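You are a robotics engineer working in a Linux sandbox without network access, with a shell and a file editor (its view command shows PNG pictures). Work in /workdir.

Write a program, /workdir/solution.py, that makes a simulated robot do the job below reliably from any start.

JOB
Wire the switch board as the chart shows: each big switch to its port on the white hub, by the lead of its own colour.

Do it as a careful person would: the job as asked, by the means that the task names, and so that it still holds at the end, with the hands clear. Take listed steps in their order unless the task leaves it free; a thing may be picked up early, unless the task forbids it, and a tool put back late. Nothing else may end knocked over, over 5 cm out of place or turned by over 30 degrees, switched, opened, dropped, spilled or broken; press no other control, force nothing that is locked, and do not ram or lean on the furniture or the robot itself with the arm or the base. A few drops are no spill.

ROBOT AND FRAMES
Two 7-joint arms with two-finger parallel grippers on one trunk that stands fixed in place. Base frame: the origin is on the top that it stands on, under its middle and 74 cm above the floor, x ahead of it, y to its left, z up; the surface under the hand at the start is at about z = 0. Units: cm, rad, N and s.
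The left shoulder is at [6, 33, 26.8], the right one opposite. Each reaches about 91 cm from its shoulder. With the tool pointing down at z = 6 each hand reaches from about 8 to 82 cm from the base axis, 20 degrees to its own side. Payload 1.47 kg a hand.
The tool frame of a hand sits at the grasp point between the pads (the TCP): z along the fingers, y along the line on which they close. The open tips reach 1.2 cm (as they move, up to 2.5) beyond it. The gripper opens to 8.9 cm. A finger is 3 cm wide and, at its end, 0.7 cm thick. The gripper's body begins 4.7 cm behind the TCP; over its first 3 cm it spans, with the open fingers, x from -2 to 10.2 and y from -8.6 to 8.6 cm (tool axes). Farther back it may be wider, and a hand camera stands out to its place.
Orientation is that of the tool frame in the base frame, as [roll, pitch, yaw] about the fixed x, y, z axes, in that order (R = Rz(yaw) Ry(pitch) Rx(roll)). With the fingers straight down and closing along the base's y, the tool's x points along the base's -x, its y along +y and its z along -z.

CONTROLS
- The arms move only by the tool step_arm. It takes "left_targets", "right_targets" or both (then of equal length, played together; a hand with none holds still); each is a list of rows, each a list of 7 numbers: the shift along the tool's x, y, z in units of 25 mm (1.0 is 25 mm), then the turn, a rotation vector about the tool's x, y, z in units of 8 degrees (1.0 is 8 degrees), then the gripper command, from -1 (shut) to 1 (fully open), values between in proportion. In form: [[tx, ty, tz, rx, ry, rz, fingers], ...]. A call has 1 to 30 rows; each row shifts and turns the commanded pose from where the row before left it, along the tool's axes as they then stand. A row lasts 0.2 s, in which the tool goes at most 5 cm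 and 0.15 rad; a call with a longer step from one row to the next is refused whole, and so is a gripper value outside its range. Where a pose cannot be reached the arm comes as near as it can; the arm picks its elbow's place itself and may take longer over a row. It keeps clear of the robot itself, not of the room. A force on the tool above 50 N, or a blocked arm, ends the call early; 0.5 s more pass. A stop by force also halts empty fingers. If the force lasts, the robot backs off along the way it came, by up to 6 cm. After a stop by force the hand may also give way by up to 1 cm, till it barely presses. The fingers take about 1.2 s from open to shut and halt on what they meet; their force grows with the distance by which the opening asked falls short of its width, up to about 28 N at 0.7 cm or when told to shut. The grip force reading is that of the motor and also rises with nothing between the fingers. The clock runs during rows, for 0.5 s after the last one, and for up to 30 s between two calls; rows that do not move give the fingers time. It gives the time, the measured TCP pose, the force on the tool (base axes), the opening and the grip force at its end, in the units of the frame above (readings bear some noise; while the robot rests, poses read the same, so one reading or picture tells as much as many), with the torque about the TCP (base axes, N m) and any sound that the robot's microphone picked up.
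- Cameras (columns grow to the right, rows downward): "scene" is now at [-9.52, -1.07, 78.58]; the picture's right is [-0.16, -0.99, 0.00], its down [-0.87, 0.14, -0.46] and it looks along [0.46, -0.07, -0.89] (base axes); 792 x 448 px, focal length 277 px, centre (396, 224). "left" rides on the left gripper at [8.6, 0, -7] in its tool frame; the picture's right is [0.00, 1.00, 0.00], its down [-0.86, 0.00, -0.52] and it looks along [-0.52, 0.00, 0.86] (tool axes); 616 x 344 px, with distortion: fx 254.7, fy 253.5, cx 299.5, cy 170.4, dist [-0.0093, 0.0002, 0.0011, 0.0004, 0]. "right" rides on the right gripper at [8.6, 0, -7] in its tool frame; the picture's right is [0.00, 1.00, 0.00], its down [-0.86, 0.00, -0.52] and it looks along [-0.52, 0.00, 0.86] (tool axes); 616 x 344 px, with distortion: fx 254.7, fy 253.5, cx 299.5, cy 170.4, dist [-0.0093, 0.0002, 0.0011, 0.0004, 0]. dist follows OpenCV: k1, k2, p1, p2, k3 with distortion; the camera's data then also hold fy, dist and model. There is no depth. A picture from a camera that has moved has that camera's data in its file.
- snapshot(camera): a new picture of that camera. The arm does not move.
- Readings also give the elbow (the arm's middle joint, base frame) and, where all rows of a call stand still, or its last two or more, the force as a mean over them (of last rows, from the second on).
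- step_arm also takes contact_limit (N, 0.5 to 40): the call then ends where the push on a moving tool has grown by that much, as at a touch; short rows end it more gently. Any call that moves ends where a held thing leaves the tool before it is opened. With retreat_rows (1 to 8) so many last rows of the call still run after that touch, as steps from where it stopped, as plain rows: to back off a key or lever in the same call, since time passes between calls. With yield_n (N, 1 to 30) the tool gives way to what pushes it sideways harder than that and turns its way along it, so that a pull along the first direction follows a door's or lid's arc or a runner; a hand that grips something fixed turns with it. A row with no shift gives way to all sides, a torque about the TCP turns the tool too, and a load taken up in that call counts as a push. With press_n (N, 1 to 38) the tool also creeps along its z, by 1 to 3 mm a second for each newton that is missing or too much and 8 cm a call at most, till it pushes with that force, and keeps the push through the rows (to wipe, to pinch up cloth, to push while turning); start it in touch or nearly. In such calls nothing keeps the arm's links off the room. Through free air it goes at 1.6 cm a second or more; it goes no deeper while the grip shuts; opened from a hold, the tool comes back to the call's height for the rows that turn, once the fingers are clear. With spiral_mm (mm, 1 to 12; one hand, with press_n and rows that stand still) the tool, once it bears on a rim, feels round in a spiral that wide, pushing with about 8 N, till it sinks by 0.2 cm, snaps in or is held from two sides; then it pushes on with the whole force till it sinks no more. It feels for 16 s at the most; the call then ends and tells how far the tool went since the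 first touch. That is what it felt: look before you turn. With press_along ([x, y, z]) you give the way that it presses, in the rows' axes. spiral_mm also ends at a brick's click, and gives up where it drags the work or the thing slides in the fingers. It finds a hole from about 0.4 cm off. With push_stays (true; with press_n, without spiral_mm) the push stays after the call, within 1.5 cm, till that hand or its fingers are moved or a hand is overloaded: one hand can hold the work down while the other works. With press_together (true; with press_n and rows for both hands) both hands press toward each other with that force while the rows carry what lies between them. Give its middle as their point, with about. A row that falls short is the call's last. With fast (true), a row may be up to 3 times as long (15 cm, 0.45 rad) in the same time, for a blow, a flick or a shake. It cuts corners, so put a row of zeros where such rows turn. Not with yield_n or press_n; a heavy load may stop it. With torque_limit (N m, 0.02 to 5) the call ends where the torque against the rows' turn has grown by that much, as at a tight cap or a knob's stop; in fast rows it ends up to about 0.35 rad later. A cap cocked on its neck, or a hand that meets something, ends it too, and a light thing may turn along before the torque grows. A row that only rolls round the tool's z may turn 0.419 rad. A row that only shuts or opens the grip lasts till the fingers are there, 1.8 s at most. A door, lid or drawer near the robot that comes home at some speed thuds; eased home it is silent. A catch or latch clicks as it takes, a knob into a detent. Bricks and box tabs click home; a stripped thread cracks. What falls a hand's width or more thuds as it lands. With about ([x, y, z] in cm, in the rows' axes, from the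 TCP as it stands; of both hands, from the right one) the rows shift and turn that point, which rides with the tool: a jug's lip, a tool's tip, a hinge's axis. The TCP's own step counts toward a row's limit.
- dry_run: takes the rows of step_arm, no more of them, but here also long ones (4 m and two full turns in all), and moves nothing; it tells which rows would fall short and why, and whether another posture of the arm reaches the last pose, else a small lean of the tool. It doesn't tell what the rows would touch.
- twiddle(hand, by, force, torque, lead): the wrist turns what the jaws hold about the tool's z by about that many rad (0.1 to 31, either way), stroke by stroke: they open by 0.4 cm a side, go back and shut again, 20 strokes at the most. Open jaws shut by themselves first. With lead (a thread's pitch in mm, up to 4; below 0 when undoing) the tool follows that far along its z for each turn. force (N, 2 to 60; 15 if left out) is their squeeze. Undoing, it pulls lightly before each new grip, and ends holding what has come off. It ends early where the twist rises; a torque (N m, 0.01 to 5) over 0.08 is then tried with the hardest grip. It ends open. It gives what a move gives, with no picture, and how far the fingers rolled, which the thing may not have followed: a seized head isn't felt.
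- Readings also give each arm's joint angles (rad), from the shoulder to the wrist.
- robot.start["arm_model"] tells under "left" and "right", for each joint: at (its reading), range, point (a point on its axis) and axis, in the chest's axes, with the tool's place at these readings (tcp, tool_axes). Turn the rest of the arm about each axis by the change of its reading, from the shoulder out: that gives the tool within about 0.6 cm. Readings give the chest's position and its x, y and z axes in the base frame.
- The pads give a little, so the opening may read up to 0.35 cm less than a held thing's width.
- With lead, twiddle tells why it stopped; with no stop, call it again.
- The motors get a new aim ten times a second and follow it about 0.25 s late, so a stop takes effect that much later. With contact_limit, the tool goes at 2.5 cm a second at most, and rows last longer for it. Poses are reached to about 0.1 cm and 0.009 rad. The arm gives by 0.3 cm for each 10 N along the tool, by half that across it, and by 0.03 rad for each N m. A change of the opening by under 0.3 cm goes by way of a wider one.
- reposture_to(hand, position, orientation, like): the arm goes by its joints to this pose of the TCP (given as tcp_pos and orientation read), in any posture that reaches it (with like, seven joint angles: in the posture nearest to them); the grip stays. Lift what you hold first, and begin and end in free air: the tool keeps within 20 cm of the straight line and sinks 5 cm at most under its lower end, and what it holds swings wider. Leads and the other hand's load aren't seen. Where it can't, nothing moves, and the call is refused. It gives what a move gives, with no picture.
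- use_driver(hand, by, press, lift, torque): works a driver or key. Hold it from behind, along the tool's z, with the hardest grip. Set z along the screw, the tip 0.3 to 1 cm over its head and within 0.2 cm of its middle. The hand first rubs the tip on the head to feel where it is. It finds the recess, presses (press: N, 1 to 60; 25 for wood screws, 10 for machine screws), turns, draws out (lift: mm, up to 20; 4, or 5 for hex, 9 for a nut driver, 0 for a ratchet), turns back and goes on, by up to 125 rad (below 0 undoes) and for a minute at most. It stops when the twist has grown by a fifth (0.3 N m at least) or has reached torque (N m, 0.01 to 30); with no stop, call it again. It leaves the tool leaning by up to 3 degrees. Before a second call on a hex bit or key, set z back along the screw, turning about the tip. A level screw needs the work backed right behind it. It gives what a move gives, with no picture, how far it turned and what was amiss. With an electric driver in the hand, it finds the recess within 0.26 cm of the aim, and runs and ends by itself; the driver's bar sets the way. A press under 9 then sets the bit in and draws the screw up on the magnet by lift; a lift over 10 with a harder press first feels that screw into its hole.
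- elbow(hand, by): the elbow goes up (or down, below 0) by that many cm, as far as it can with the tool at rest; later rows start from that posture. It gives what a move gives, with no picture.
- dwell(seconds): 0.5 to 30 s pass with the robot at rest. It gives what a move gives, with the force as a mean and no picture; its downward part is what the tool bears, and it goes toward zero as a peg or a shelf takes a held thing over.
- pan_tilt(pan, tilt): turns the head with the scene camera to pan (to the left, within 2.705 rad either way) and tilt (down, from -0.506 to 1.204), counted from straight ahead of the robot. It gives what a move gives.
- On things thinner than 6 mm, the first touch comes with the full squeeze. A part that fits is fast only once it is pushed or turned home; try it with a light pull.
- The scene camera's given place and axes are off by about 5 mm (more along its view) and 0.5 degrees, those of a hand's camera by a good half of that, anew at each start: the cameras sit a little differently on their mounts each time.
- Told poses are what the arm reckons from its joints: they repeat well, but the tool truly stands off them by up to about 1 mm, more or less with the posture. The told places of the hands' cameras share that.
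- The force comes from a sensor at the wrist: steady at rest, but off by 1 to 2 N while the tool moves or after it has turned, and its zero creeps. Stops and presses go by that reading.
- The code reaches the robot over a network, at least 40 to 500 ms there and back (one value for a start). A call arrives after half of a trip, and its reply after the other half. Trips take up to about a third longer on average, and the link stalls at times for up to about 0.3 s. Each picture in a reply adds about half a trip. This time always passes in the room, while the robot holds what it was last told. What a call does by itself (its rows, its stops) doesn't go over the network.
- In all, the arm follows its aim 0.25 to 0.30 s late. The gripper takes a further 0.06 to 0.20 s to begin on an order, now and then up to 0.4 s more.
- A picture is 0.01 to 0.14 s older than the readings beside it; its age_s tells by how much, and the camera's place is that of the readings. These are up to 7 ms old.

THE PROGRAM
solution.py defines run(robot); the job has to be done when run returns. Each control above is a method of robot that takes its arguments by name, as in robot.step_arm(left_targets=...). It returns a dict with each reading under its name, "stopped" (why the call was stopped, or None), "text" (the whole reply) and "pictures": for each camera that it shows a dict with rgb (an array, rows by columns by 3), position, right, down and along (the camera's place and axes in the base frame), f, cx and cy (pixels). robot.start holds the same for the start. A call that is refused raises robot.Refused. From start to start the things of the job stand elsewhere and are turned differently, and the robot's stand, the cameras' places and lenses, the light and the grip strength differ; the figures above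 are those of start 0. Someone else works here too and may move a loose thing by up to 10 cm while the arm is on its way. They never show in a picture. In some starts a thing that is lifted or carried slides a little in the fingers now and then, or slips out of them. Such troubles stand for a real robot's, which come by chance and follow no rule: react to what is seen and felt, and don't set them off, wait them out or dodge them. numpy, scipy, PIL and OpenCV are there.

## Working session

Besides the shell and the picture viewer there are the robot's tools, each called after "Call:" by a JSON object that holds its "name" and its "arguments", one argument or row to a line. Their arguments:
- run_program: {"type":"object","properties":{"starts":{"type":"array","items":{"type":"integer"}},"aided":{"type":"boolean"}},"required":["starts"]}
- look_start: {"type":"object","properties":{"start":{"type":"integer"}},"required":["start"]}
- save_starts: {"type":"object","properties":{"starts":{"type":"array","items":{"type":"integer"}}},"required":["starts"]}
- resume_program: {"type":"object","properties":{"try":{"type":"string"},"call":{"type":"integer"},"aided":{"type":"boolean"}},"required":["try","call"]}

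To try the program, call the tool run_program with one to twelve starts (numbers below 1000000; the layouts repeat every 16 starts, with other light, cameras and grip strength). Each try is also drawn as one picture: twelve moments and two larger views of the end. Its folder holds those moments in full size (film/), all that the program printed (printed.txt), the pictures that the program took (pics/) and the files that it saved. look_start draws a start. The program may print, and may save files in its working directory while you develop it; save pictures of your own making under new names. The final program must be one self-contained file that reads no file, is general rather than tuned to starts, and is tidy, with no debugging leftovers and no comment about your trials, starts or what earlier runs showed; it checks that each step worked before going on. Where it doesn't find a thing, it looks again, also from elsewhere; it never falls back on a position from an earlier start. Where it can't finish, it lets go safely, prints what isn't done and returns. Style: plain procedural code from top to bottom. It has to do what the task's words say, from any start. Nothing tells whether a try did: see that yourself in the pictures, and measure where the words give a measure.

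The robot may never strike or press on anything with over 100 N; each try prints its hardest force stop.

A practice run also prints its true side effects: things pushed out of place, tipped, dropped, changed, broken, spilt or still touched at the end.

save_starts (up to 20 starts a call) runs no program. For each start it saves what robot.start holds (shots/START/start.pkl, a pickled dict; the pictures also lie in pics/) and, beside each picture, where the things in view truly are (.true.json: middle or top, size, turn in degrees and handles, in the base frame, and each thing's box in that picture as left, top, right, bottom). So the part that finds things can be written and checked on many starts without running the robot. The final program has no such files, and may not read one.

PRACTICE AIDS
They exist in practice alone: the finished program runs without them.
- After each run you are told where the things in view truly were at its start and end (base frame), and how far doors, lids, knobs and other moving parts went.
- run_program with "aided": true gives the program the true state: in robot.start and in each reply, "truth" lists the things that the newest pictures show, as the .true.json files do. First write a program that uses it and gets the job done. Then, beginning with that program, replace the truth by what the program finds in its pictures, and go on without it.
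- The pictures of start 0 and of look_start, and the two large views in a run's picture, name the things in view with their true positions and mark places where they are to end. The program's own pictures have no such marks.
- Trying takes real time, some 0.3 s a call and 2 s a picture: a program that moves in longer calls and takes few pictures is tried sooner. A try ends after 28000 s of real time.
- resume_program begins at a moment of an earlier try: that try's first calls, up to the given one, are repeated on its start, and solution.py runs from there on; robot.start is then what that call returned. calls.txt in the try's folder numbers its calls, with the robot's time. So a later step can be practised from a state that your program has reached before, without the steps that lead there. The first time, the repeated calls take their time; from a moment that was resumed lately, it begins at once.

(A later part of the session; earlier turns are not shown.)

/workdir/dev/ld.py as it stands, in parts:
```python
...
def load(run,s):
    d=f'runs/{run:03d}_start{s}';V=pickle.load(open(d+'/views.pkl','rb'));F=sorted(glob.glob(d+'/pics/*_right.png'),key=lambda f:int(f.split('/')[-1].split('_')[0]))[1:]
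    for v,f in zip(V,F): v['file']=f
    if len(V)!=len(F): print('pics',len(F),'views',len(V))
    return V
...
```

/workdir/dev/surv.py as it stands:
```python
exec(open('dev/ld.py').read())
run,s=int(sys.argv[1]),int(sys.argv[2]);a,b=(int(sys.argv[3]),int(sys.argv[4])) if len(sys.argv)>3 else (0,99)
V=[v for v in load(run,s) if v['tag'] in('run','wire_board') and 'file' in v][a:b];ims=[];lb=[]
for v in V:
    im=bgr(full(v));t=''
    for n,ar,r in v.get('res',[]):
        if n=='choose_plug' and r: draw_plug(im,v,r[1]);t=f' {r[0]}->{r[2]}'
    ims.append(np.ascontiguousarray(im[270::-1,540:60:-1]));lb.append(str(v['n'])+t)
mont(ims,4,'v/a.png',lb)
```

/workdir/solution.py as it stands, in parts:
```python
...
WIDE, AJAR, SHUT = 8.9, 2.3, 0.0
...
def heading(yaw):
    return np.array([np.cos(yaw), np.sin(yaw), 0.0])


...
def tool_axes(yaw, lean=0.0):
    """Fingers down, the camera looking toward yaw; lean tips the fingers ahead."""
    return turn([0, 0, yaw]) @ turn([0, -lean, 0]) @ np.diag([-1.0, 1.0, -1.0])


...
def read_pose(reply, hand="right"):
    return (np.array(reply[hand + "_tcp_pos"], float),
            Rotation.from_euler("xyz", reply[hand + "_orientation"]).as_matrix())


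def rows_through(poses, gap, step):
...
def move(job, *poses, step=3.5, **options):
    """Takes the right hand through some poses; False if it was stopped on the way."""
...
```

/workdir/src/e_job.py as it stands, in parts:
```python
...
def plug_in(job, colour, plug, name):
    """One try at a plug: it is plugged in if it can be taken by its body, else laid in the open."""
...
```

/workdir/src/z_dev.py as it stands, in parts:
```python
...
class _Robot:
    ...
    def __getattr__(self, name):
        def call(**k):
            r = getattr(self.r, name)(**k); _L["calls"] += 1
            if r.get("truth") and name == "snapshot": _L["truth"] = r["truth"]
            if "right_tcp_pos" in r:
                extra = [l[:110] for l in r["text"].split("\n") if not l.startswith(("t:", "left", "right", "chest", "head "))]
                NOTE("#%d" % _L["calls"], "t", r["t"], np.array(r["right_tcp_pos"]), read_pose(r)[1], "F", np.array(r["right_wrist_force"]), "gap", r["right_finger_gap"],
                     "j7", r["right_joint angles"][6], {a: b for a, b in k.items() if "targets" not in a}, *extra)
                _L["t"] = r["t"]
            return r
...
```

```bash
cd /workdir && cat > dev/why.py <<'E'
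import sys,re
run=int(sys.argv[1]);al='-a' in sys.argv
for s in [a for a in sys.argv[2:] if a!='-a']:
    T=open(f'runs/{run:03d}_start{s}/log.txt').read()
    for m in re.finditer(r'^> plug_in(.*?)^< plug_in (\w+)',T,re.S|re.M):
        B=m.group(1);L=B.split('\n');n=re.search(r'#(\d+)',B).group(1)
        ev=[];ctx=[]
        for l in L[1:]:
            t=l.strip()
            if t.startswith('>'): ctx.append(t.split()[1])
            if t.startswith('<'):
                f=ctx.pop()
                if f=='inspect_plug': ev.append('insp '+re.sub(r'\s+',' ',t[15:].split(',')[0].strip('( ')))
                if f=='plan_grip': ev.append('al'+t.split()[2].strip('(,'))
                if f=='open_side' and not re.search(r'\[[-0. ]*\]',t): ev.append('d'+re.sub(r'\s+',' ',t[12:].strip())[:-4])
                if f in('take','push_home') and 'False' in t: ev.append(f+'!')
                if f=='plug_slide': ev.append('sl '+t.split()[2])
            if t.startswith('held'): ev.append('h'+'/'.join(t.split()[1:3]))
            if t.startswith('#') and ('stopped' in t or 'heard' in t) and 'push_home' not in ctx: ev.append(t.split()[0]+' '+(ctx[-1] if ctx else '')+' STOP '+t.split('}')[-1].split(':',1)[-1][:24])
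            if 'spiral_mm' in t: ev.append('spiral')
            if 'above 50' in t or 'pop' in t: ev.append('!!'+t.split()[0])
        if m.group(2)=='False' or al or any('STOP' in e or '!!' in e for e in ev): print(s,'#'+n,L[0].split()[0],'>',L[0].split()[-1],m.group(2)[0],'|',' '.join(ev))
E
python3 dev/why.py 8 0 3 1 6; grep -h "^ check" runs/008_start*/log.txt | awk '{$1="";printf "%s;", $0}' | sed 's/ 0\. / /g' | cut -c1-1500; sed -i "s/('run','wire_board')/('run','choose_plug')/; s/and 'file' in v\]/and 'file' in v and (v['tag']=='run' or 'res' in v)]/" dev/surv.py; python3 dev/surv.py 8 6
```

```text
3 #240 yellow > 3 F | insp [34.12 24.43 0.65 0.28 0.09 0.13] al-0.50 d[-3.09 1.72  h0.99/1.20 sl -0.11 h0.94/1.20 sl 0.07 spiral push_home! #268  STOP  the force on the tool c
3 #287 yellow > yellow F | insp [31.18 26.22 1.71 0.7 0. 0.09] al-0.50 d[-2.5 -0.14  #296 take STOP  the force on the tool c take!
3 #310 yellow > yellow F | insp [32.2 25.43 1.78 0.69 0.01 0.06] al-3.00 d[-1.6 -1.98 
3 #328 yellow > yellow F | insp [32.54 25.42 0.62 0.36 0.07 0.01] al-0.50 d[-2.34 -0.88  h0.98/1.20 sl -0.12 h0.97/1.20 sl 0.08 spiral push_home!
1 #92 red > red F | insp [29.74 14.62 0.6 -0.19 0. 0. ] al-0.50 take!
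1 #105 red > red F | insp [29.74 14.63 0.6 -0.19 0. 0. ] al-0.50 d[-2.46 0.47  take!
1 #122 red > red F | insp [29.75 14.69 0.6 -0.19 0. 0. ] al-3.00 d[ 0.02 -2.55 
1 #301 green > 4 F | insp [ 34.5 -15.45 0.6 -0.74 0. 0. ] al-2.00 d[-2.61 3.07  #310 take STOP  the force on the tool c take!
1 #316 green > 4 F | insp [ 34.49 -15.42 0.6 -0.74 0. 0. ] al-2.00 d[-2.62 3.07  #325 take STOP  the force on the tool c take!
1 #331 green > 4 F | insp [ 34.51 -15.45 0.6 -0.74 0. 0. ] al-3.00 d[-0.16 3.53 
1 #347 green > 4 F | insp [ 34.39 -12.02 0.6 -0.74 0. 0. ] al-1.00 d[-2.49 0.24  #356 take STOP  the force on the tool c take!
6 #116 orange > 2 F | insp [41.66 16.81 1. 0.47 -0.28 -0.05] al-0.50 h1.00/1.18 sl -0.13 h0.84/1.18 sl -0.01 spiral push_home!
6 #157 orange > 2 F | insp [41.58 16.75 1.04 0.51 -0.3 -0.06] al-0.50 d[-2.29 1.  take!
6 #175 orange > 2 F | insp [41.87 14.4 1.17 0.19 -0.3 -0.04] al-3.00 d[0.03 2.55  take!
6 #195 orange > 2 F | insp [40.45 16.6 1.02 0.75 -0.24 -0.01] al-0.50 d[-0.27 2.48  #204 take STOP  the force on the tool c take! #205  STOP  1, the hardest at 50 N 
6 #214 yellow > 3 F | insp [36.23 32.8 0.91 0.79 0.21 0.21] al-4.00 d[-4.62 2.43 
6 #373 orange > 2 F | insp [35.95 20.7 0.89 1.06 -0.2 -0. ] al-0.50 d[0.35 2.67  h0.89/1.18 sl -0.25 h0.94/1.18 sl -0.08 push_home!
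6 #421 orange > 2 F | insp [35.96 22.68 0.88 1.02 -0.24 0.01] al-3.00 d[1.94 4.09 
6 #446 yellow > 3 F | insp [31.56 35.12 1.62 1.04 0.22 0.12] al-0.50 d[-3.27 1.35  #459 take STOP  1, the hardest at 50 N  take!
6 #473 orange > 2 F | insp [37.39 24.73 0.94 1.14 -0.26 0.01] al-0.50 d[-2.44 -0.54  take!
6 #500 yellow > yellow F | insp [32.05 35.15 1.06 0.84 0.23 0.24] al-3.00 d[ 0.49 -2.45 
6 #551 yellow > 3 F | insp [39.16 33.95 0.64 1.01 0.12 0.11] al-0.50 d[-2.81 1.17  h0.95/1.18 sl -1.27
 red [ 0.21 0.03 0. -0.05] 1.00; yellow [ 0.27 -0. 0. -0.17] 0.99; green [ 0.26 -0.03 0. -0.12] 1.00; 0 [ -0.05 0. -0.01] 1.00; 1 [-0.03 0.02 0. 0.05] 1.00; 2 [-0.16 0.12 0. 0.11] 1.00; 3 [-0.09 0.03 0. 0.13] 0.99; 4 [-0.02 -0.05 0. -0.07] 1.00; blue [0.1 0.04 0. 0. ] 1.00; orange [0.2 0.03 0. 0.03] 1.00; red [ 0.18 -0.08 0. -0.08] 1.00; yellow [ 0.19 -0.09 0. -0.17] 1.00; green [ 0.08 -0.08 0. -0.01] 1.00; 0 [-0.05 -0.05 0. -0. ] 1.00; 1 [-0.14 -0.03 0. -0.09] 1.00; 2 [-0.12 0.01 0. 0.13] 0.99; 3 [-0.13 0.08 0. 0.1 ] 1.00; 4 [-0.15 0.01 0. 0.01] 1.00; blue [ 0.02 0.01 0. -0.1 ] 1.00; orange [0.07 0.05 0. 0.02] 0.98; red [ 0.35 0.05 0. -0.1 ] 1.00; yellow [ 0.25 0.03 0. -0.15] 0.99; green [ 0.29 -0.06 0. -0.18] 1.00; 0 [ 0.12 -0.06 0. -0.05] 1.00; 1 [ 0.04 -0.03 0. 0.05] 1.00; 2 [-0.07 0. 0. 0.07] 0.99; 3 [ 0.05 -0.04 0. -0.15] 0.99; 4 [ 0.08 -0.08 0. -0.11] 1.00; blue [ 0.27 -0.05 0. 0.07] 1.00; orange [0.13 0.02 0. 0.05] 0.99;
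```

View /workdir/v/a.png

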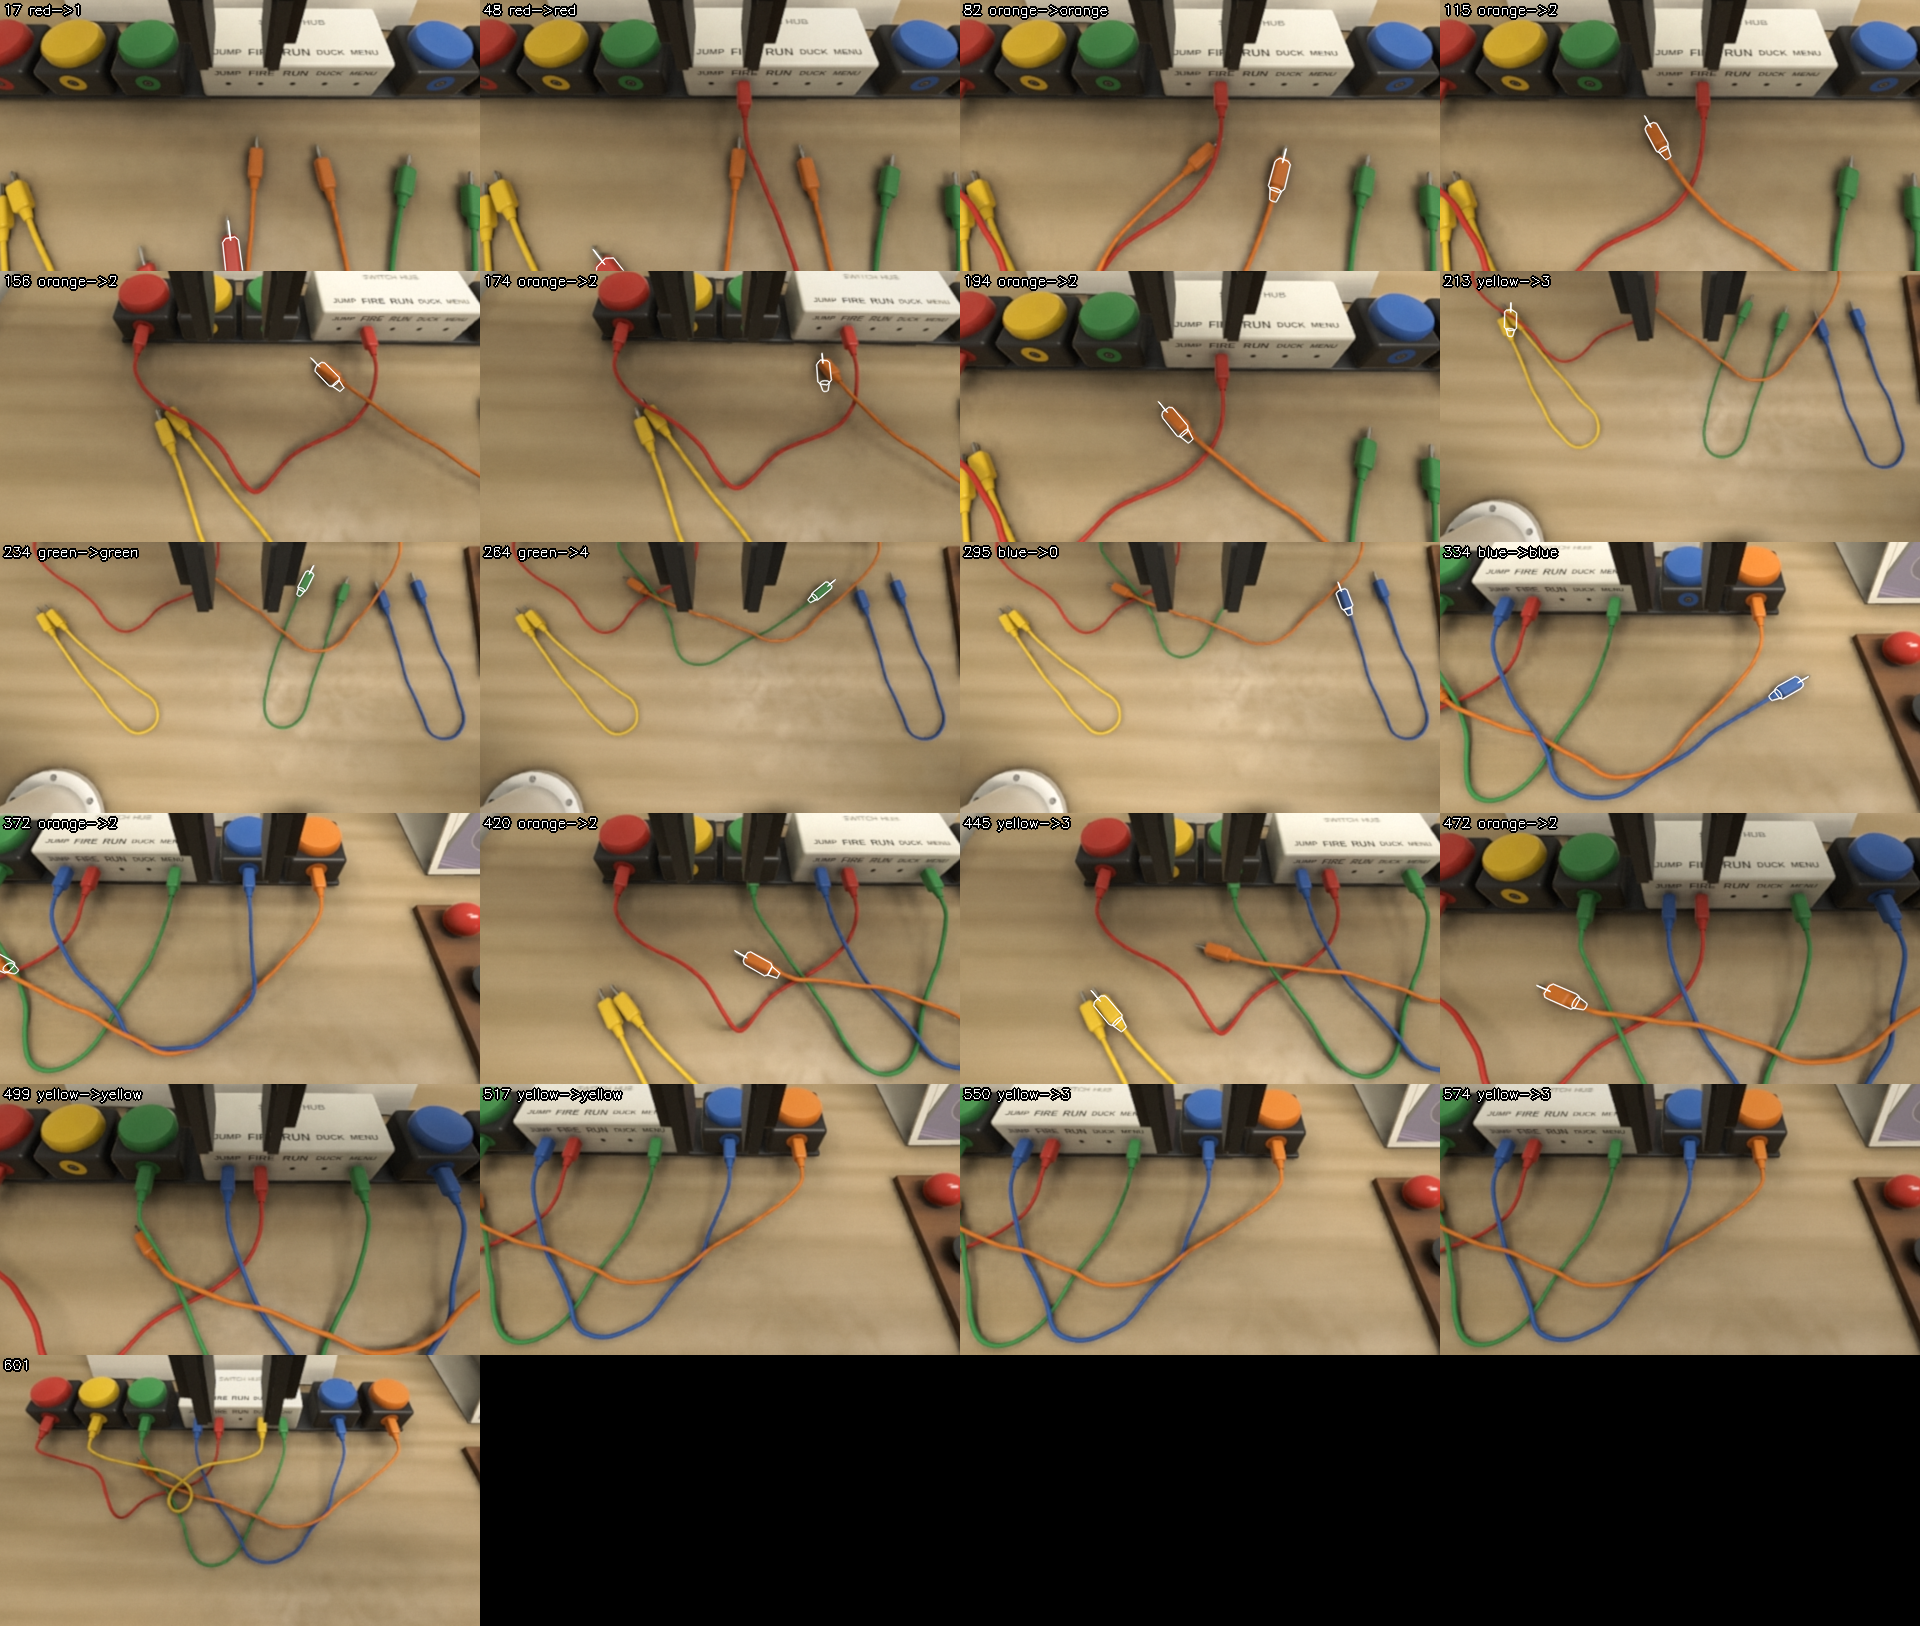

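```bash
cd /workdir && cat > dev/lg.sh <<'E'
#!/bin/sh
# run start from to
awk -v a="#$3" -v b="#$4" '$1==a{p=1} p{print} $1==b{exit}' runs/$(printf %03d $1)_start$2/log.txt | sed -E 's/ +/ /g; s/stopped in row ([0-9]+) \(right hand\): the force on the tool changed.*/STOP\1/; s/contact_limit/cl/' | cut -c1-${5:-170}
E
chmod +x dev/lg.sh; dev/lg.sh 8 6 120 143 210; echo; dev/lg.sh 8 6 200 208 260; echo; dev/lg.sh 8 6 452 461 260; echo; dev/lg.sh 8 1 96 102
```

```text
 #120 t 211.40 [41.69 16.75 9.44] R[ 0.51 0. -0. ] F [ 0. -0.4 -0.1] gap 2.33 j7 -2.56 {}
 look 121 inspect_plug
 < inspect_plug ([41.66 16.81 1. 0.47 -0.28 -0.05], (<(3827, 3)>, <(3827,)>)) [ 0.07 -0.02 0.03 0.65 -19. ]
 > plan_grip [41.66 16.81 1. 0.47 -0.28 -0.05] (<(3827, 3)>, <(3827,)>) 0
 < plan_grip (-0.50, ([41.23 16.59 3.11], R[0.47 0. 0. ])) 
 > open_side [41.66 16.81 1. 0.47 -0.28 -0.05] -0.50 (<(3827, 3)>, <(3827,)>) 0 0
 < open_side [0. 0. 0.] 
 > take ([41.23 16.59 3.11], R[0.47 0. 0. ]) [0. 0. 0.]
 #122 t 214.00 [41.29 16.66 9.58] R[ 0.46 0. -0. ] F [ 0.2 -0.1 -0.2] gap 2.33 j7 -2.51 {}
 #123 t 217.30 [41.13 16.58 3. ] R[ 0.46 -0. 0.01] F [-0.1 0.2 0.1] gap 2.33 j7 -2.49 {cl:5}
 #124 t 218.30 [41.26 16.57 3.08] R[ 0.46 -0. 0.01] F [ 0.1 -0.1 0. ] gap 2.33 j7 -2.49 {}
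 #125 t 219.90 [41.25 16.57 3.08] R[ 0.46 -0. 0.01] F [-0.1 0. 0.1] gap 1.18 j7 -2.49 {}
 < take True 
 look 126 plug_in
 > plug_slide <view 126> orange ([-0.47 0. 2.08], [-0.96 -0. 0.28])
 held 1.00 1.18 [41.67 16.79 1. 0.47 -0.28 0.01] [ 0.07 -0.03 0.03 -0.27 -19. ]
 < plug_slide -0.13 
 #127 t 221.20 [41.23 16.59 3.31] R[ 0.46 0. -0. ] F [ 0.1 -0.1 -0.3] gap 1.18 j7 -2.48 {cl:6}
 > insert 2 ([-0.34 0. 2.04], [-0.96 -0. 0.28])
 #128 t 224.50 [41.2 16.63 9.53] R[ 0.46 0. -0. ] F [ 0.1 -0.1 -0.1] gap 1.18 j7 -2.50 {cl:5}
 #129 t 226.30 [41.29 16.62 9.53] R[-0.01 -0. -0. ] F [0.1 0.3 0.4] gap 1.18 j7 -2.06 {}
 #130 t 230.00 [40.73 9.48 9.44] R[-0.01 -0.28 0. ] F [-0.1 0.1 -0.1] gap 1.18 j7 -1.83 {cl:6}
 look 131 insert
 #132 t 232.80 [40.77 9.51 5.12] R[-0.02 -0.28 0. ] F [ 0.2 0. -0.1] gap 1.18 j7 -1.76 {cl:5}
 look 133 insert
 > plug_slide <view 133> orange ([-0.34 0. 2.04], [-0.96 -0. 0.28])
 held 0.84 1.18 [41.66 9.5 3.25 -0.02 0. 0. ] [-0.09 -0.01 -0.05 -0.1 -3. ]
 < plug_slide -0.01 
 socket error [0. 0.02 0.01]
 #134 t 234.40 [41.72 9.52 5.18] R[-0.01 -0.27 0. ] F [-0.8 0. -0.2] gap 1.18 j7 -1.80 {cl:6}
 > push_home [45.91 9.47 3.3 ] [-2.98 0. 2.8 ]
 #135 t 236.50 [42.27 9.58 5.24] R[-0.01 -0.27 -0. ] F [-0.7 -0.7 1. ] gap 1.18 j7 -1.82 {cl:8} STOP7
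 #136 t 240.20 [42.99 9.47 5.34] R[-0.01 -0.27 -0. ] F [-0.8 0.4 0.2] gap 1.18 j7 -1.84 {press_n:9, spiral_mm:5, press_along:(-0.96, -0.00, 0.27)} the right tool went since the first touch: [0.7, -0.1, 0.12] st
 #137 t 242.60 [43.12 9.49 5.35] R[-0.01 -0.27 -0. ] F [-0.4 0.6 -0.5] gap 1.18 j7 -1.84 {cl:16} STOP9
 #138 t 244.90 [43.13 9.5 5.35] R[-0.01 -0.27 -0. ] F [-1. -0.5 -0.7] gap 1.18 j7 -1.84 {cl:16} STOP8
 #139 t 246.00 [43.13 9.5 5.35] R[-0.01 -0.27 -0. ] F [-0.6 -0.4 -0.9] gap 1.18 j7 -1.84 {}
 < push_home False 
 #140 t 248.20 [40.71 9.44 5.11] R[-0.01 -0.28 0. ] F [-0.1 0.2 -0.4] gap 1.18 j7 -1.76 {}
 < insert False 
 #141 t 250.20 [41.26 16.57 9.55] R[0.46 0. 0.01] F [ 0.4 -0.3 -0.3] gap 1.18 j7 -2.50 {}
 #142 t 253.60 [41.24 16.59 3.29] R[ 0.46 -0. -0. ] F [-0.1 -0.1 0.1] gap 1.18 j7 -2.47 {cl:4}
 > let_go 
 #143 t 255.00 [41.25 16.59 3.32] R[ 0.46 -0. -0. ] F [-0.2 -0.1 0.3] gap 2.33 j7 -2.47 {}


 #452 t 812.30 [27.79 35.69 9.5 ] R[ 1.03 -0.22 -0.01] F [ 0.2 0. -0.4] gap 0.41 j7 -2.51 {} stops so far: 1, the hardest at 50 N
 #453 t 816.70 [31.06 34.32 4.68] R[ 1.04 -0.22 0. ] F [-0.1 0.1 0.2] gap 0.41 j7 -2.54 {cl:5} stops so far: 1, the hardest at 50 N
 #454 t 818.00 [31.02 34.32 4.64] R[ 1.04 -0.22 0. ] F [-0.1 -0.1 -0.3] gap 2.29 j7 -2.54 {} stops so far: 1, the hardest at 50 N
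 #455 t 819.40 [31.16 34.39 3.65] R[ 1.03 -0.22 0. ] F [-0.4 -1.4 3.8] gap 2.29 j7 -2.54 {cl:5} stops so far: 1, the hardest at 50 N
 #456 t 820.40 [31.11 34.42 3.63] R[ 1.03 -0.22 0. ] F [-0.3 -0.7 5.6] gap 2.33 j7 -2.53 {} stops so far: 1, the hardest at 50 N
 #457 t 821.30 [31. 34.4 3.58] R[ 1.03 -0.23 0. ] F [-0.3 0.5 7.4] gap 2.33 j7 -2.53 {} stops so far: 1, the hardest at 50 N
 #458 t 822.30 [31.12 34.4 3.6 ] R[ 1.03 -0.23 0.01] F [-0.5 -0.1 9. ] gap 2.33 j7 -2.53 {} stops so far: 1, the hardest at 50 N
 #459 t 824.10 [31.01 34.26 3.76] R[ 1.03 -0.22 0. ] F [-0.3 -0.4 1. ] gap 0.00 j7 -2.53 {} stops so far: 1, the hardest at 50 N stopped in row 1 (right hand): the held thing left the tool; the commanded pose is now the measured one
 < take False 
 #460 t 826.30 [27.81 35.73 3.92] R[ 1.04 -0.22 0. ] F [ 0. 0. -0.4] gap 0.00 j7 -2.49 {cl:6} stops so far: 1, the hardest at 50 N
 > let_go 
 #461 t 827.80 [27.84 35.71 3.92] R[ 1.04 -0.22 0. ] F [-0.2 0.1 0. ] gap 2.29 j7 -2.49 {} stops so far: 1, the hardest at 50 N

 #96 t 187.40 [31.17 12.6 12.89] R[-0.18 0. -0. ] F [ 0.1 0.6 -0.3] gap 2.28 j7 -1.18 {}
 look 97 inspect_plug
 < inspect_plug ([29.74 14.62 0.6 -0.19 0. 0. ], (<(6553, 3)>, <(6553,)>)) [-0.01 -0.03 0. 0.1 0. ]
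 > plan_grip [29.74 14.62 0.6 -0.19 0. 0. ] (<(6553, 3)>, <(6553,)>) 0
 < plan_grip (-0.50, ([29.25 14.71 2.62], R[-0.19 0. 0. ])) 
 > open_side [29.74 14.62 0.6 -0.19 0. 0. ] -0.50 (<(6553, 3)>, <(6553,)>) 0 0
 < open_side [0. 0. 0.] 
 > take ([29.25 14.71 2.62], R[-0.19 0. 0. ]) [0. 0. 0.]
 #98 t 190.00 [31.09 12.7 12.77] R[-0.18 0. 0. ] F [-0.1 0.3 -0.3] gap 2.28 j7 -1.18 {}
 #99 t 191.30 [31.19 12.68 12.33] R[-0.19 0. 0.01] F [0.1 0. 0.2] gap 2.28 j7 -1.16 {cl:5}
 < take False 
 #100 t 192.30 [31.24 12.78 12.33] R[-0.19 0. 0.01] F [-0.1 -0.2 0. ] gap 2.28 j7 -1.16 {cl:6}
 > let_go 
 #101 t 193.40 [31.23 12.78 12.33] R[-0.19 0. 0.01] F [-0.2 -0.1 0. ] gap 2.28 j7 -1.16 {}
 #102 t 195.30 [31.26 12.77 13.89] R[-0.19 0. 0.01] F [-0.2 0.3 -0.4] gap 2.28 j7 -1.17 {cl:5}
```

```bash
cd /workdir && sed -i 's/"chest", "head "))/"chest", "head ", "stops so far"))/' src/z_dev.py && sed -i -E 's/stops so far: [0-9]+, the hardest at [0-9]+ N //' runs/008_start6/log.txt && sed -i 's/\$1==a{p=1} p{print} \$1==b{exit}/$1~\/^#\/{n=substr($1,2)+0} n>b{exit} n>=a{print}/; s/"#\$3"/$3/; s/"#\$4"/$4/' dev/lg.sh; dev/lg.sh 8 6 199 208 260; echo; dev/lg.sh 8 1 78 96;  grep -o "#[0-9]* t [0-9.]* \[[^]]*\].*j7 [-0-9.]*" runs/008_start1/log.txt | awk '{print $1,$NF}' | sed -n '1~6p' | tr '\n' ' '; grep -E "^ *(92|94|96|98)\b" runs/008_start1/calls.txt | cut -c1-600
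```

```text
 #199 t 356.10 [40.54 16.81 9.46] R[ 0.68 -0.01 0. ] F [-0.1 0.1 -0.2] gap 2.29 j7 -2.67 {}
 look 200 inspect_plug
 < inspect_plug ([40.45 16.6 1.02 0.75 -0.24 -0.01], (<(2362, 3)>, <(2362,)>)) [ 0.06 0.03 0.06 0.18 -18. ]
 > plan_grip [40.45 16.6 1.02 0.75 -0.24 -0.01] (<(2362, 3)>, <(2362,)>) 3
 < plan_grip (-0.50, ([40.1 16.27 3.11], R[0.75 0. 0. ])) 
 > open_side [40.45 16.6 1.02 0.75 -0.24 -0.01] -0.50 (<(2362, 3)>, <(2362,)>) 2.50 3
 < open_side [-0.27 2.48 0. ] 
 > take ([40.1 16.27 3.11], R[0.75 0. 0. ]) [-0.27 2.48 0. ]
 #201 t 358.70 [39.88 18.64 9.45] R[ 0.75 -0. -0. ] F [ 0. 0.4 -0.1] gap 0.41 j7 -2.71 {}
 #202 t 362.80 [40.05 16.31 4.32] R[0.76 0.01 0. ] F [-0.3 0. 0. ] gap 0.41 j7 -2.72 {cl:5}
 #203 t 364.20 [40.04 16.33 4.33] R[0.76 0.01 0. ] F [-0.3 -0.2 0.2] gap 2.29 j7 -2.72 {}
 #204 t 365.60 [40.05 16.34 3.74] R[ 0.76 0.01 -0. ] F [0.5 0.3 1.1] gap 2.29 j7 -2.71 {cl:5} STOP3
 < take False 
 #205 t 366.70 [40.07 16.46 3.74] R[ 0.76 0.01 -0. ] F [-0.2 -0.3 0.6] gap 2.29 j7 -2.71 {cl:6} stopped in row 2 (right hand): the force on the tool passed its limit at 50 N (the readings are from after the
 > let_go 
 #206 t 367.60 [40.09 16.46 3.81] R[ 0.76 0.01 -0. ] F [ 0. -0.2 0.4] gap 2.29 j7 -2.71 {} stops so far: 1, the hardest at 50 N
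 #207 t 371.00 [40.07 16.52 9.59] R[ 0.76 0.01 -0. ] F [0.1 0.1 0.1] gap 2.29 j7 -2.73 {cl:5} stops so far: 1, the hardest at 50 N
 < let_go None 
< plug_in False 
> choose_plug 
 #208 t 373.40 [36.13 26.54 17.96] R[-0.01 0. -0. ] F [ 0.2 -0.2 -0.1] gap 2.29 j7 -1.92 {} stops so far: 1, the hardest at 50 N
 look 209 choose_plug

 #78 t 154.60 [29.38 9.3 9.51] R[-0.05 0. -0. ] F [ 0.1 -0.2 -0.2] gap 1.20 j7 -1.27 {cl:5}
 #79 t 155.90 [29.39 9.18 9.46] R[-0. 0. 0.01] F [-0.1 -0.1 0. ] gap 1.20 j7 -1.31 {}
 #80 t 160.30 [32.59 1.07 9.6 ] R[ 0.01 -0. -0. ] F [ 0. -0.3 -0.4] gap 1.20 j7 -1.42 {cl:6}
 look 81 insert
 #82 t 163.40 [32.52 1.02 5.28] R[ 0.01 0. -0. ] F [-0.1 0.2 0.1] gap 1.20 j7 -1.40 {cl:5}
 look 83 insert
 > plug_slide <view 83> red ([-0.34 0. 2.04], [-1. -0. 0.])
 held 0.98 1.20 [32.85 1.01 3.24 0.01 -0. -0. ] [-0.2 0.02 0.04 0.32 -1. ]
 < plug_slide 0.07 
 socket error [ 0. -0.05 -0.14]
 #84 t 165.30 [33.49 0.94 5.3 ] R[-0. 0. 0.01] F [ 0.1 0.1 -0.3] gap 1.20 j7 -1.41 {cl:6}
 > push_home [37.15 0.99 3.23] [-3.09 0. 2.04]
 #85 t 167.90 [34.63 1.01 5.36] R[-0.01 0. 0.01] F [-0.7 -0.1 0.2] gap 1.20 j7 -1.44 {cl:8} STOP7
 #86 t 170.90 [35.15 0.99 5.37] R[-0. 0. 0.01] F [-0.6 0.6 -0.6] gap 1.20 j7 -1.45 {cl:16} heard: snap STOP9
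 #87 t 172.00 [35.15 1. 5.37] R[-0.01 0. 0.01] F [-1.1 -0.7 2.5] gap 1.20 j7 -1.45 {}
 < push_home True 
 < insert True 
 > let_go 
 #88 t 173.20 [35.15 0.92 5.2 ] R[-0.01 0. 0. ] F [ 0.1 -2.4 -0.5] gap 2.23 j7 -1.45 {}
 #89 t 176.10 [35.15 1. 9.62] R[-0. -0. 0.] F [-0.2 0.2 0.1] gap 2.28 j7 -1.48 {cl:5}
 < let_go None 
< plug_in True 
> choose_plug 
 #90 t 178.40 [22.17 -2.1 25.07] R[ 0. -0. 0.] F [ 0. -0.1 -0.2] gap 2.28 j7 -1.30 {}
 look 91 choose_plug
< choose_plug (red, [29.72 14.65 0.6 -0.18 0. 0. ], red) 
> plug_in red [29.72 14.65 0.6 -0.18 0. 0. ] red
 > inspect_plug red [29.72 14.65 0.6 -0.18 0. 0. ]
 #92 t 183.50 [28.57 8.7 12.95] R[-0.19 0.01 -0.01] F [-0.5 0.4 0. ] gap 2.28 j7 -1.18 {}
 look 93 inspect_plug
 #94 t 185.50 [31.15 12.62 12.99] R[-0.18 0. -0. ] F [-0.3 0.4 -0.3] gap 2.28 j7 -1.20 {}
 look 95 inspect_plug
 #96 t 187.40 [31.17 12.6 12.89] R[-0.18 0. -0. ] F [ 0.1 0.6 -0.3] gap 2.28 j7 -1.18 {}
 look 97 inspect_plug
 < inspect_plug ([29.74 14.62 0.6 -0.19 0. 0. ], (<(6553, 3)>, <(6553,)>)) [-0.01 -0.03 0. 0.1 0. ]
 > plan_grip [29.74 14.62 0.6 -0.19 0. 0. ] (<(6553, 3)>, <(6553,)>) 0
 < plan_grip (-0.50, ([29.25 14.71 2.62], R[-0.19 0. 0. ])) 
 > open_side [29.74 14.62 0.6 -0.19 0. 0. ] -0.50 (<(6553, 3)>, <(6553,)>) 0 0
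 < open_side [0. 0. 0.] 
 > take ([29.25 14.71 2.62], R[-0.19 0. 0. ]) [0. 0. 0.]
#1 -2.42 #12 -2.31 #21 -1.56 #29 -1.72 #36 -1.79 #44 -1.69 #53 -1.70 #61 -1.55 #69 -1.40 #78 -1.27 #86 -1.45 #94 -1.20 #102 -1.17 #112 -1.09 #118 -1.49 #129 -2.13 #135 -2.07 #146 -2.43 #153 -2.37 #161 -2.44 #171 -2.69 #179 -2.18 #187 -2.65 #195 -2.91 #203 -2.94 #212 -2.24 #218 -1.78 #228 -2.71 #235 -2.17 #243 -2.19 #253 -2.97 #260 -2.85 #268 -2.54 #275 -2.05 #285 -2.43 #293 -2.54 #299 -1.69 #309 -1.46 #316 -1.34 #325 -1.36 #333 -1.47 #341 -1.30 #349 -1.45 #357 -1.25 #366 -1.49 #374 -1.92 #382 -2.64 #389 -2.49 #401 -2.54 92 183.5 s step_arm
94 185.5 s step_arm
96 187.4 s step_arm
98 190.0 s step_arm
```

```bash
cd /workdir && cat src/[a-y]_*.py > solution.py && cat >> solution.py <<'E'
np.set_printoptions(precision=2,suppress=True)
def run(robot):
    job={"robot":robot,"now":robot.start,"gap":AJAR,"heard":""}
    def st(): r=job['now'];print(r['right_tcp_pos'],r['right_joint angles'],r['right_elbow'])
    st()
    goal=(np.array([29.25,14.71,9.5]),tool_axes(-0.19))
    print(robot.dry_run(right_targets=rows_through([read_pose(job['now']),goal],AJAR,3.5))['text'])
    move(job,goal);print([l for l in job['now']['text'].split('\n') if not l.startswith(('left','right','chest'))], [k for k in job['now']])
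    job['now']=robot.elbow(hand='right',by=10);st();print([l for l in job['now']['text'].split('\n') if not l.startswith(('left','right','chest'))])
    move(job,goal);st()
    import pickle;pickle.dump(robot.start.get('arm_model'),open('am.pkl','wb'))
E
python3 - <<'E'
import pickle
S=pickle.load(open('shots/1/start.pkl','rb'));print(S['arm_model']['right']);print(S['right_joint angles'],S['right_elbow'])
for s in range(16):
    S=pickle.load(open(f'shots/{s}/start.pkl','rb'));print(s,S['right_joint angles'],S['right_elbow'])
E
```

```text
{'at': [1.0643, -0.45763, -0.40509, 2.14658, -0.17628, 1.4214, -2.41746], 'range': [[-3.05433, 3.05433], [-2.02458, 2.05949], [-3.05433, 3.05433], [-0.05236, 3.15905], [-3.05433, 3.05433], [-1.65806, 3.10669], [-3.05433, 3.05433]], 'point': [[6.0, -33.0, 0.0], [6.0, -33.0, 0.0], [-0.28, -44.32, 26.29], [3.63, -41.54, 28.42], [30.76, -19.39, 30.9], [30.76, -19.39, 30.9], [36.46, -14.35, 21.21]], 'axis': [[0.0, 0.0, 1.0], [-0.8745, 0.4851, 0.0], [-0.2143, -0.3864, 0.8971], [-0.6322, 0.755, 0.1741], [0.7412, 0.6548, -0.1479], [-0.662, 0.7495, 0.0007], [0.0002, 0.0011, -1.0]], 'slides': [False, False, False, False, False, False, False], 'tcp': [36.47, -14.33, 6.23], 'tool_axes': [[-1.0, 0.0006, -0.0002], [0.0006, 1.0, 0.0011], [0.0002, 0.0011, -1.0]]}
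[1.065, -0.457, -0.405, 2.147, -0.176, 1.421, -2.417] [3.61, -41.51, 55.2]
0 [1.408, -0.525, -0.853, 2.175, -0.398, 1.349, -2.423] [8.0, -45.2, 53.9]
1 [1.065, -0.457, -0.405, 2.147, -0.176, 1.421, -2.417] [3.61, -41.51, 55.2]
2 [1.417, -0.297, -0.86, 2.093, -0.236, 1.255, -2.487] [9.08, -38.8, 55.8]
3 [1.077, -0.461, -0.403, 2.044, -0.175, 1.527, -2.421] [3.72, -41.61, 55.19]
4 [0.827, -0.279, -0.164, 1.984, -0.045, 1.435, -2.466] [4.51, -35.9, 56.38]
5 [1.077, -0.461, -0.401, 2.039, -0.175, 1.532, -2.421] [3.7, -41.6, 55.19]
6 [0.504, -0.01, 0.07, 1.943, 0.0, 1.21, -2.567] [10.09, -30.31, 56.2]
7 [0.522, -0.105, -0.009, 2.009, -0.002, 1.237, -2.628] [7.9, -32.01, 56.5]
8 [1.087, -0.473, -0.419, 2.135, -0.19, 1.447, -2.409] [3.7, -41.98, 55.09]
9 [1.004, -0.428, -0.346, 2.028, -0.141, 1.518, -2.447] [3.42, -40.41, 55.5]
10 [1.131, -0.202, -0.611, 2.084, -0.122, 1.227, -2.571] [8.02, -35.79, 56.4]
11 [1.089, -0.492, -0.428, 2.162, -0.199, 1.436, -2.409] [3.5, -42.49, 54.91]
12 [1.093, -0.567, -0.428, 2.133, -0.225, 1.538, -2.41] [2.5, -44.39, 54.1]
13 [1.115, -0.204, -0.59, 2.042, -0.117, 1.271, -2.573] [7.89, -35.82, 56.41]
14 [1.309, -0.239, -0.77, 2.093, -0.175, 1.227, -2.529] [8.7, -37.09, 56.2]
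15 [1.091, -0.468, -0.429, 2.171, -0.192, 1.407, -2.407] [3.79, -41.99, 55.1]
```

Call:
{"name": "resume_program", "arguments": {
  "try": "008_start1",
  "call": 96
}}

```text
start 1: the program ran to its end; ended at 191 s after 4 calls; force stops 0; side effects: none; picture: runs/009_start1/film.png
truly, at the start (base frame, cm): yellow lead middle [11.1, 19.3, 0.3]; yellow plug middle [23.5, 23.7, 0.6], turned 106.0 degrees; yellow plug middle [22.2, 18.4, 0.6], turned 109.0 degrees; red lead middle [18.1, 12.9, 0.3]; red plug middle [29.9, 14.5, 0.6], turned 86.0 degrees; red plug middle [30.1, 9.2, 0.6], turned 87.0 degrees; orange lead middle [17.1, -2.0, 0.3]; orange plug middle [28.1, 3.4, 0.6], turned 103.0 degrees; orange plug middle [29.3, -1.9, 0.6], turned 103.0 degrees; green lead middle [18.6, -11.1, 0.6]; green plug middle [30.2, -9.2, 0.6], turned 92.0 degrees; green plug middle [30.4, -14.7, 0.6], turned 92.0 degrees; blue lead middle [6.8, -14.9, 0.3]; blue plug middle [18.0, -9.9, 0.6], turned 102.0 degrees; blue plug middle [19.1, -15.3, 0.6], turned 101.0 degrees; wiring chart middle [53.9, 1.0, 14.0], turned -90.0 degrees
truly, at the end (base frame, cm): yellow lead middle [11.5, 17.8, 0.3]; yellow plug middle [23.5, 23.7, 0.6], turned 105.0 degrees; yellow plug middle [22.3, 17.5, 0.6], turned 124.0 degrees; red lead middle [21.8, 8.5, 1.2]; red plug middle [30.0, 14.6, 0.6], turned 79.0 degrees; red plug middle [35.9, 1.0, 3.3], turned 90.0 degrees; orange lead middle [17.1, -2.0, 0.3]; orange plug middle [28.1, 3.4, 0.6], turned 103.0 degrees; orange plug middle [29.3, -1.9, 0.6], turned 103.0 degrees; green lead middle [18.5, -11.0, 0.6]; green plug middle [30.2, -9.2, 0.6], turned 92.0 degrees; green plug middle [30.0, -14.2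, 0.6], turned 97.0 degrees; blue lead middle [25.0, -6.1, 1.7]; blue plug middle [35.9, 4.0, 3.3], turned 89.0 degrees; blue plug middle [35.9, -16.0, 3.3], turned 90.0 degrees; switch board middle [41.0, 1.0, 3.1], turned -90.0 degrees
[31.16, 12.6, 12.9] [3.061, -1.133, -1.578, 1.887, -1.148, 1.433, -1.182] [32.89, -29.9, 39.21]
right hand would fall short: row 1, 2 (row 1: joint 1 at its end (1 is at the shoulder); short by 2.1 cm and 0.0 rad; another posture of the arm reaches the last pose)
['t: 188.8', 'head pan, tilt: [-0.209, 1.105]'] ['stopped', 'text', 't', 'left_tcp_pos', 'left_orientation', 'left_wrist_force', 'left_moment', 'left_finger_gap', 'left_grip_force', 'left_joint angles', 'left_elbow', 'right_tcp_pos', 'right_orientation', 'right_wrist_force', 'right_moment', 'right_finger_gap', 'right_grip_force', 'right_joint angles', 'right_elbow', 'right hand out of reach, approached as far as the arm can', "right joints allow a turn about the tool's z of", 'chest position', 'chest axes', 'head pan, tilt', 'pictures']
[31.1, 12.69, 12.77] [3.06, -1.07, -1.618, 1.899, -1.103, 1.368, -1.199] [32.19, -29.9, 40.71]
['t: 190.0', 'head pan, tilt: [-0.209, 1.105]']
[31.08, 12.71, 12.69] [3.06, -1.1, -1.602, 1.897, -1.129, 1.391, -1.189] [32.51, -29.88, 39.9]
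```

```bash
cd /workdir && dev/lg.sh 8 3 257 268 330; echo;  dev/lg.sh 8 3 344 355 330; echo; dev/lg.sh 8 6 391 400 200; cat src/[a-y]_*.py > solution.py && cat >> solution.py <<'E'
np.set_printoptions(precision=2,suppress=True)
def run(robot):
    job={"robot":robot,"now":robot.start,"gap":SHUT,"heard":""}
    def st():
        r=robot.snapshot(camera='right');p=read_pose(job['now'])[0]
        print(p,job['now']['right_wrist_force'],job['heard'],[(t['centre'],t['yaw'],t['tilt']) for t in r['truth'] if t['name']=='orange plug' and np.linalg.norm(t['centre']-p)<4])
    st()
    pose=read_pose(job['now'])
    for n in (9,14,20):
        move(job,*[pose]*10,press_n=n,press_along=(heading(0)@pose[1]).tolist());st();pose=read_pose(job['now'])
E
```

```text
 #258 t 567.00 [36.52 -4.51 5.79] R[-0.02 -0. -0. ] F [ 0.4 -0.1 -0.2] gap 1.20 j7 -2.52 {cl:5}
 look 259 insert
 > plug_slide <view 259> yellow ([-0.41 -0. 2.45], [-1. 0. 0.])
 held 0.94 1.20 [36.94 -4.52 3.34 -0.02 0. -0. ] [-0.31 -0.03 0.04 -0.07 -5. ]
 < plug_slide 0.07 
 socket error [0. 0.02 0.04]
 #260 t 569.40 [37.34 -4.52 5.78] R[-0.02 -0. 0. ] F [-0.1 0.2 -0.3] gap 1.20 j7 -2.54 {cl:6}
 > push_home [41.1 -4.55 3.32] [-3.16 0. 2.45]
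 #261 t 571.70 [37.79 -4.38 5.72] R[-0.02 0.01 -0. ] F [-1. -0.2 0.1] gap 1.20 j7 -2.56 {cl:8} STOP6
 #262 t 577.30 [38.54 -4.47 6.11] R[-0.03 0.02 -0.01] F [-1.5 -0.3 -0.2] gap 1.20 j7 -2.57 {press_n:9, spiral_mm:5, press_along:(-1.00, 0.00, -0.01)} the right tool went since the first touch: [0.71, 0.02, 0.34] stopped in row 2 (right hand): it sank and bears again, or is held from two sides; the commanded pose is now t
 #263 t 579.90 [38.63 -4.46 6.1 ] R[-0.02 0.02 -0.01] F [-1. 0.1 -0.4] gap 1.20 j7 -2.58 {cl:16} STOP8
 #264 t 582.40 [38.65 -4.44 6.08] R[-0.03 0.02 -0.01] F [-1. -0.5 -0.5] gap 1.20 j7 -2.56 {cl:16} STOP7
 #265 t 583.70 [38.65 -4.44 6.08] R[-0.03 0.02 -0.01] F [-0.5 -0.6 -0.7] gap 1.20 j7 -2.56 {}
 < push_home False 
 #266 t 586.10 [36.26 -4.52 5.73] R[-0.02 0. 0. ] F [0. 0. 0.1] gap 1.20 j7 -2.50 {}
 < insert False 
 #267 t 589.40 [30.34 25.98 9.5 ] R[ 0.28 -0.09 -0. ] F [-0.2 -0.1 -0.3] gap 1.20 j7 -2.35 {}
 #268 t 593.00 [30.29 25.95 4.23] R[ 0.28 -0.09 0. ] F [0. 0.5 0.9] gap 1.20 j7 -2.36 {cl:4} STOP13
 > let_go 

 #344 t 747.40 [29.57 24.08 9.02] R[ 0.36 -0.06 -0. ] F [ 0. -0.1 0.1] gap 1.20 j7 -2.02 {cl:5}
 #345 t 749.30 [29.95 24.23 9.44] R[-0.02 0.01 -0. ] F [-0.1 -0.2 0.1] gap 1.20 j7 -1.73 {}
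 #346 t 754.00 [37.12 18.94 9.5 ] R[-0.02 -0. -0. ] F [-0.1 0.1 0. ] gap 1.20 j7 -1.86 {cl:6}
 look 347 insert
 #348 t 757.50 [37.06 18.93 5.61] R[-0.02 0.01 -0. ] F [ 0. -0.1 -0.5] gap 1.20 j7 -1.85 {cl:5}
 look 349 insert
 > plug_slide <view 349> yellow ([-0.25 0. 2.35], [-1. -0. 0.])
 held 0.97 1.20 [37.29 18.92 3.26 -0.02 -0.01 -0. ] [-0.26 0.01 0.06 0.11 -5. ]
 < plug_slide 0.08 
 socket error [0. 0.04 0.03]
 #350 t 759.90 [37.97 19. 5.7 ] R[-0.02 -0. 0.01] F [-0.2 -0.1 0.1] gap 1.20 j7 -1.86 {cl:6}
 > push_home [41.6 18.9 3.32] [-3. 0. 2.35]
 #351 t 762.50 [38.61 19.01 5.78] R[-0.02 0. 0. ] F [-1. -0.2 0.7] gap 1.20 j7 -1.87 {cl:8} STOP8
 #352 t 766.40 [39.28 18.97 5.96] R[-0.02 0.02 -0. ] F [-1.3 0.4 0.4] gap 1.20 j7 -1.90 {press_n:9, spiral_mm:5, press_along:(-1.00, 0.00, -0.00)} the right tool went since the first touch: [0.64, -0.04, 0.17] stopped in row 2 (right hand): it sank and bears again, or is held from two sides; the commanded pose is now t
 #353 t 769.40 [39.36 18.97 5.94] R[-0.02 0.03 -0.01] F [-1.5 -0.4 -0.7] gap 1.20 j7 -1.91 {cl:16} STOP9
 #354 t 772.10 [39.37 18.97 5.95] R[-0.02 0.03 -0.01] F [-1.6 -0.5 -0.2] gap 1.20 j7 -1.91 {cl:16} STOP9
 #355 t 773.40 [39.36 18.97 5.94] R[-0.02 0.03 -0.01] F [-0.9 -0.3 -0.2] gap 1.20 j7 -1.91 {}
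 < push_home False 

 #391 t 704.60 [41.07 9.43 9.45] R[3.13 0.21 0. ] F [ 0.3 -0.3 -0.2] gap 1.18 j7 1.18 {cl:6} stops so far: 1, the hardest at 50 N
 look 392 insert
 #393 t 707.50 [41.08 9.47 5.24] R[3.13 0.21 0. ] F [-0.1 0.1 -0.2] gap 1.18 j7 1.22 {cl:5} stops so far: 1, the hardest at 50 N
 look 394 insert
 > plug_slide <view 394> orange ([ 0.2 -0. 1.97], [0.98 0. 0.2 ])
 held 0.94 1.18 [41.68 9.46 3.35 -0.01 0. 3.14] [ 0.13 -0.04 0.25 0.19 7. ]
 < plug_slide -0.08 
 #395 t 709.10 [41.99 9.47 5.18] R[3.14 0.21 0. ] F [ 0. -0.2 0.1] gap 1.18 j7 1.19 {cl:6} stops so far: 1, the hardest at 50 N
 > push_home [45.94 9.42 3.3 ] [2.9 0. 2.53]
 #396 t 711.40 [43.09 9.47 5.15] R[3.14 0.2 0. ] F [-6. -2.3 1.8] gap 1.18 j7 1.16 {cl:8} stops so far: 1, the hardest at 50 N
 #397 t 714.20 [43.54 9.48 5.2 ] R[ 3.14 0.19 -0. ] F [-0.8 -0.6 0.1] gap 1.18 j7 1.15 {cl:16} STOP10
 #398 t 716.50 [43.54 9.47 5.2 ] R[ 3.14 0.2 -0. ] F [-0.8 -0.8 -0.3] gap 1.18 j7 1.15 {cl:16} STOP7
 #399 t 717.40 [43.53 9.47 5.18] R[3.14 0.2 0. ] F [-0.1 -0.1 -0.4] gap 1.18 j7 1.15 {} stops so far: 1, the hardest at 50 N
 < push_home False 
 #400 t 719.60 [41.02 9.48 5.11] R[3.13 0.21 0. ] F [ 0.1 -0.1 -0.1] gap 1.18 j7 1.22 {} stops so far: 1, the hardest at 50 N
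 < insert False 
```

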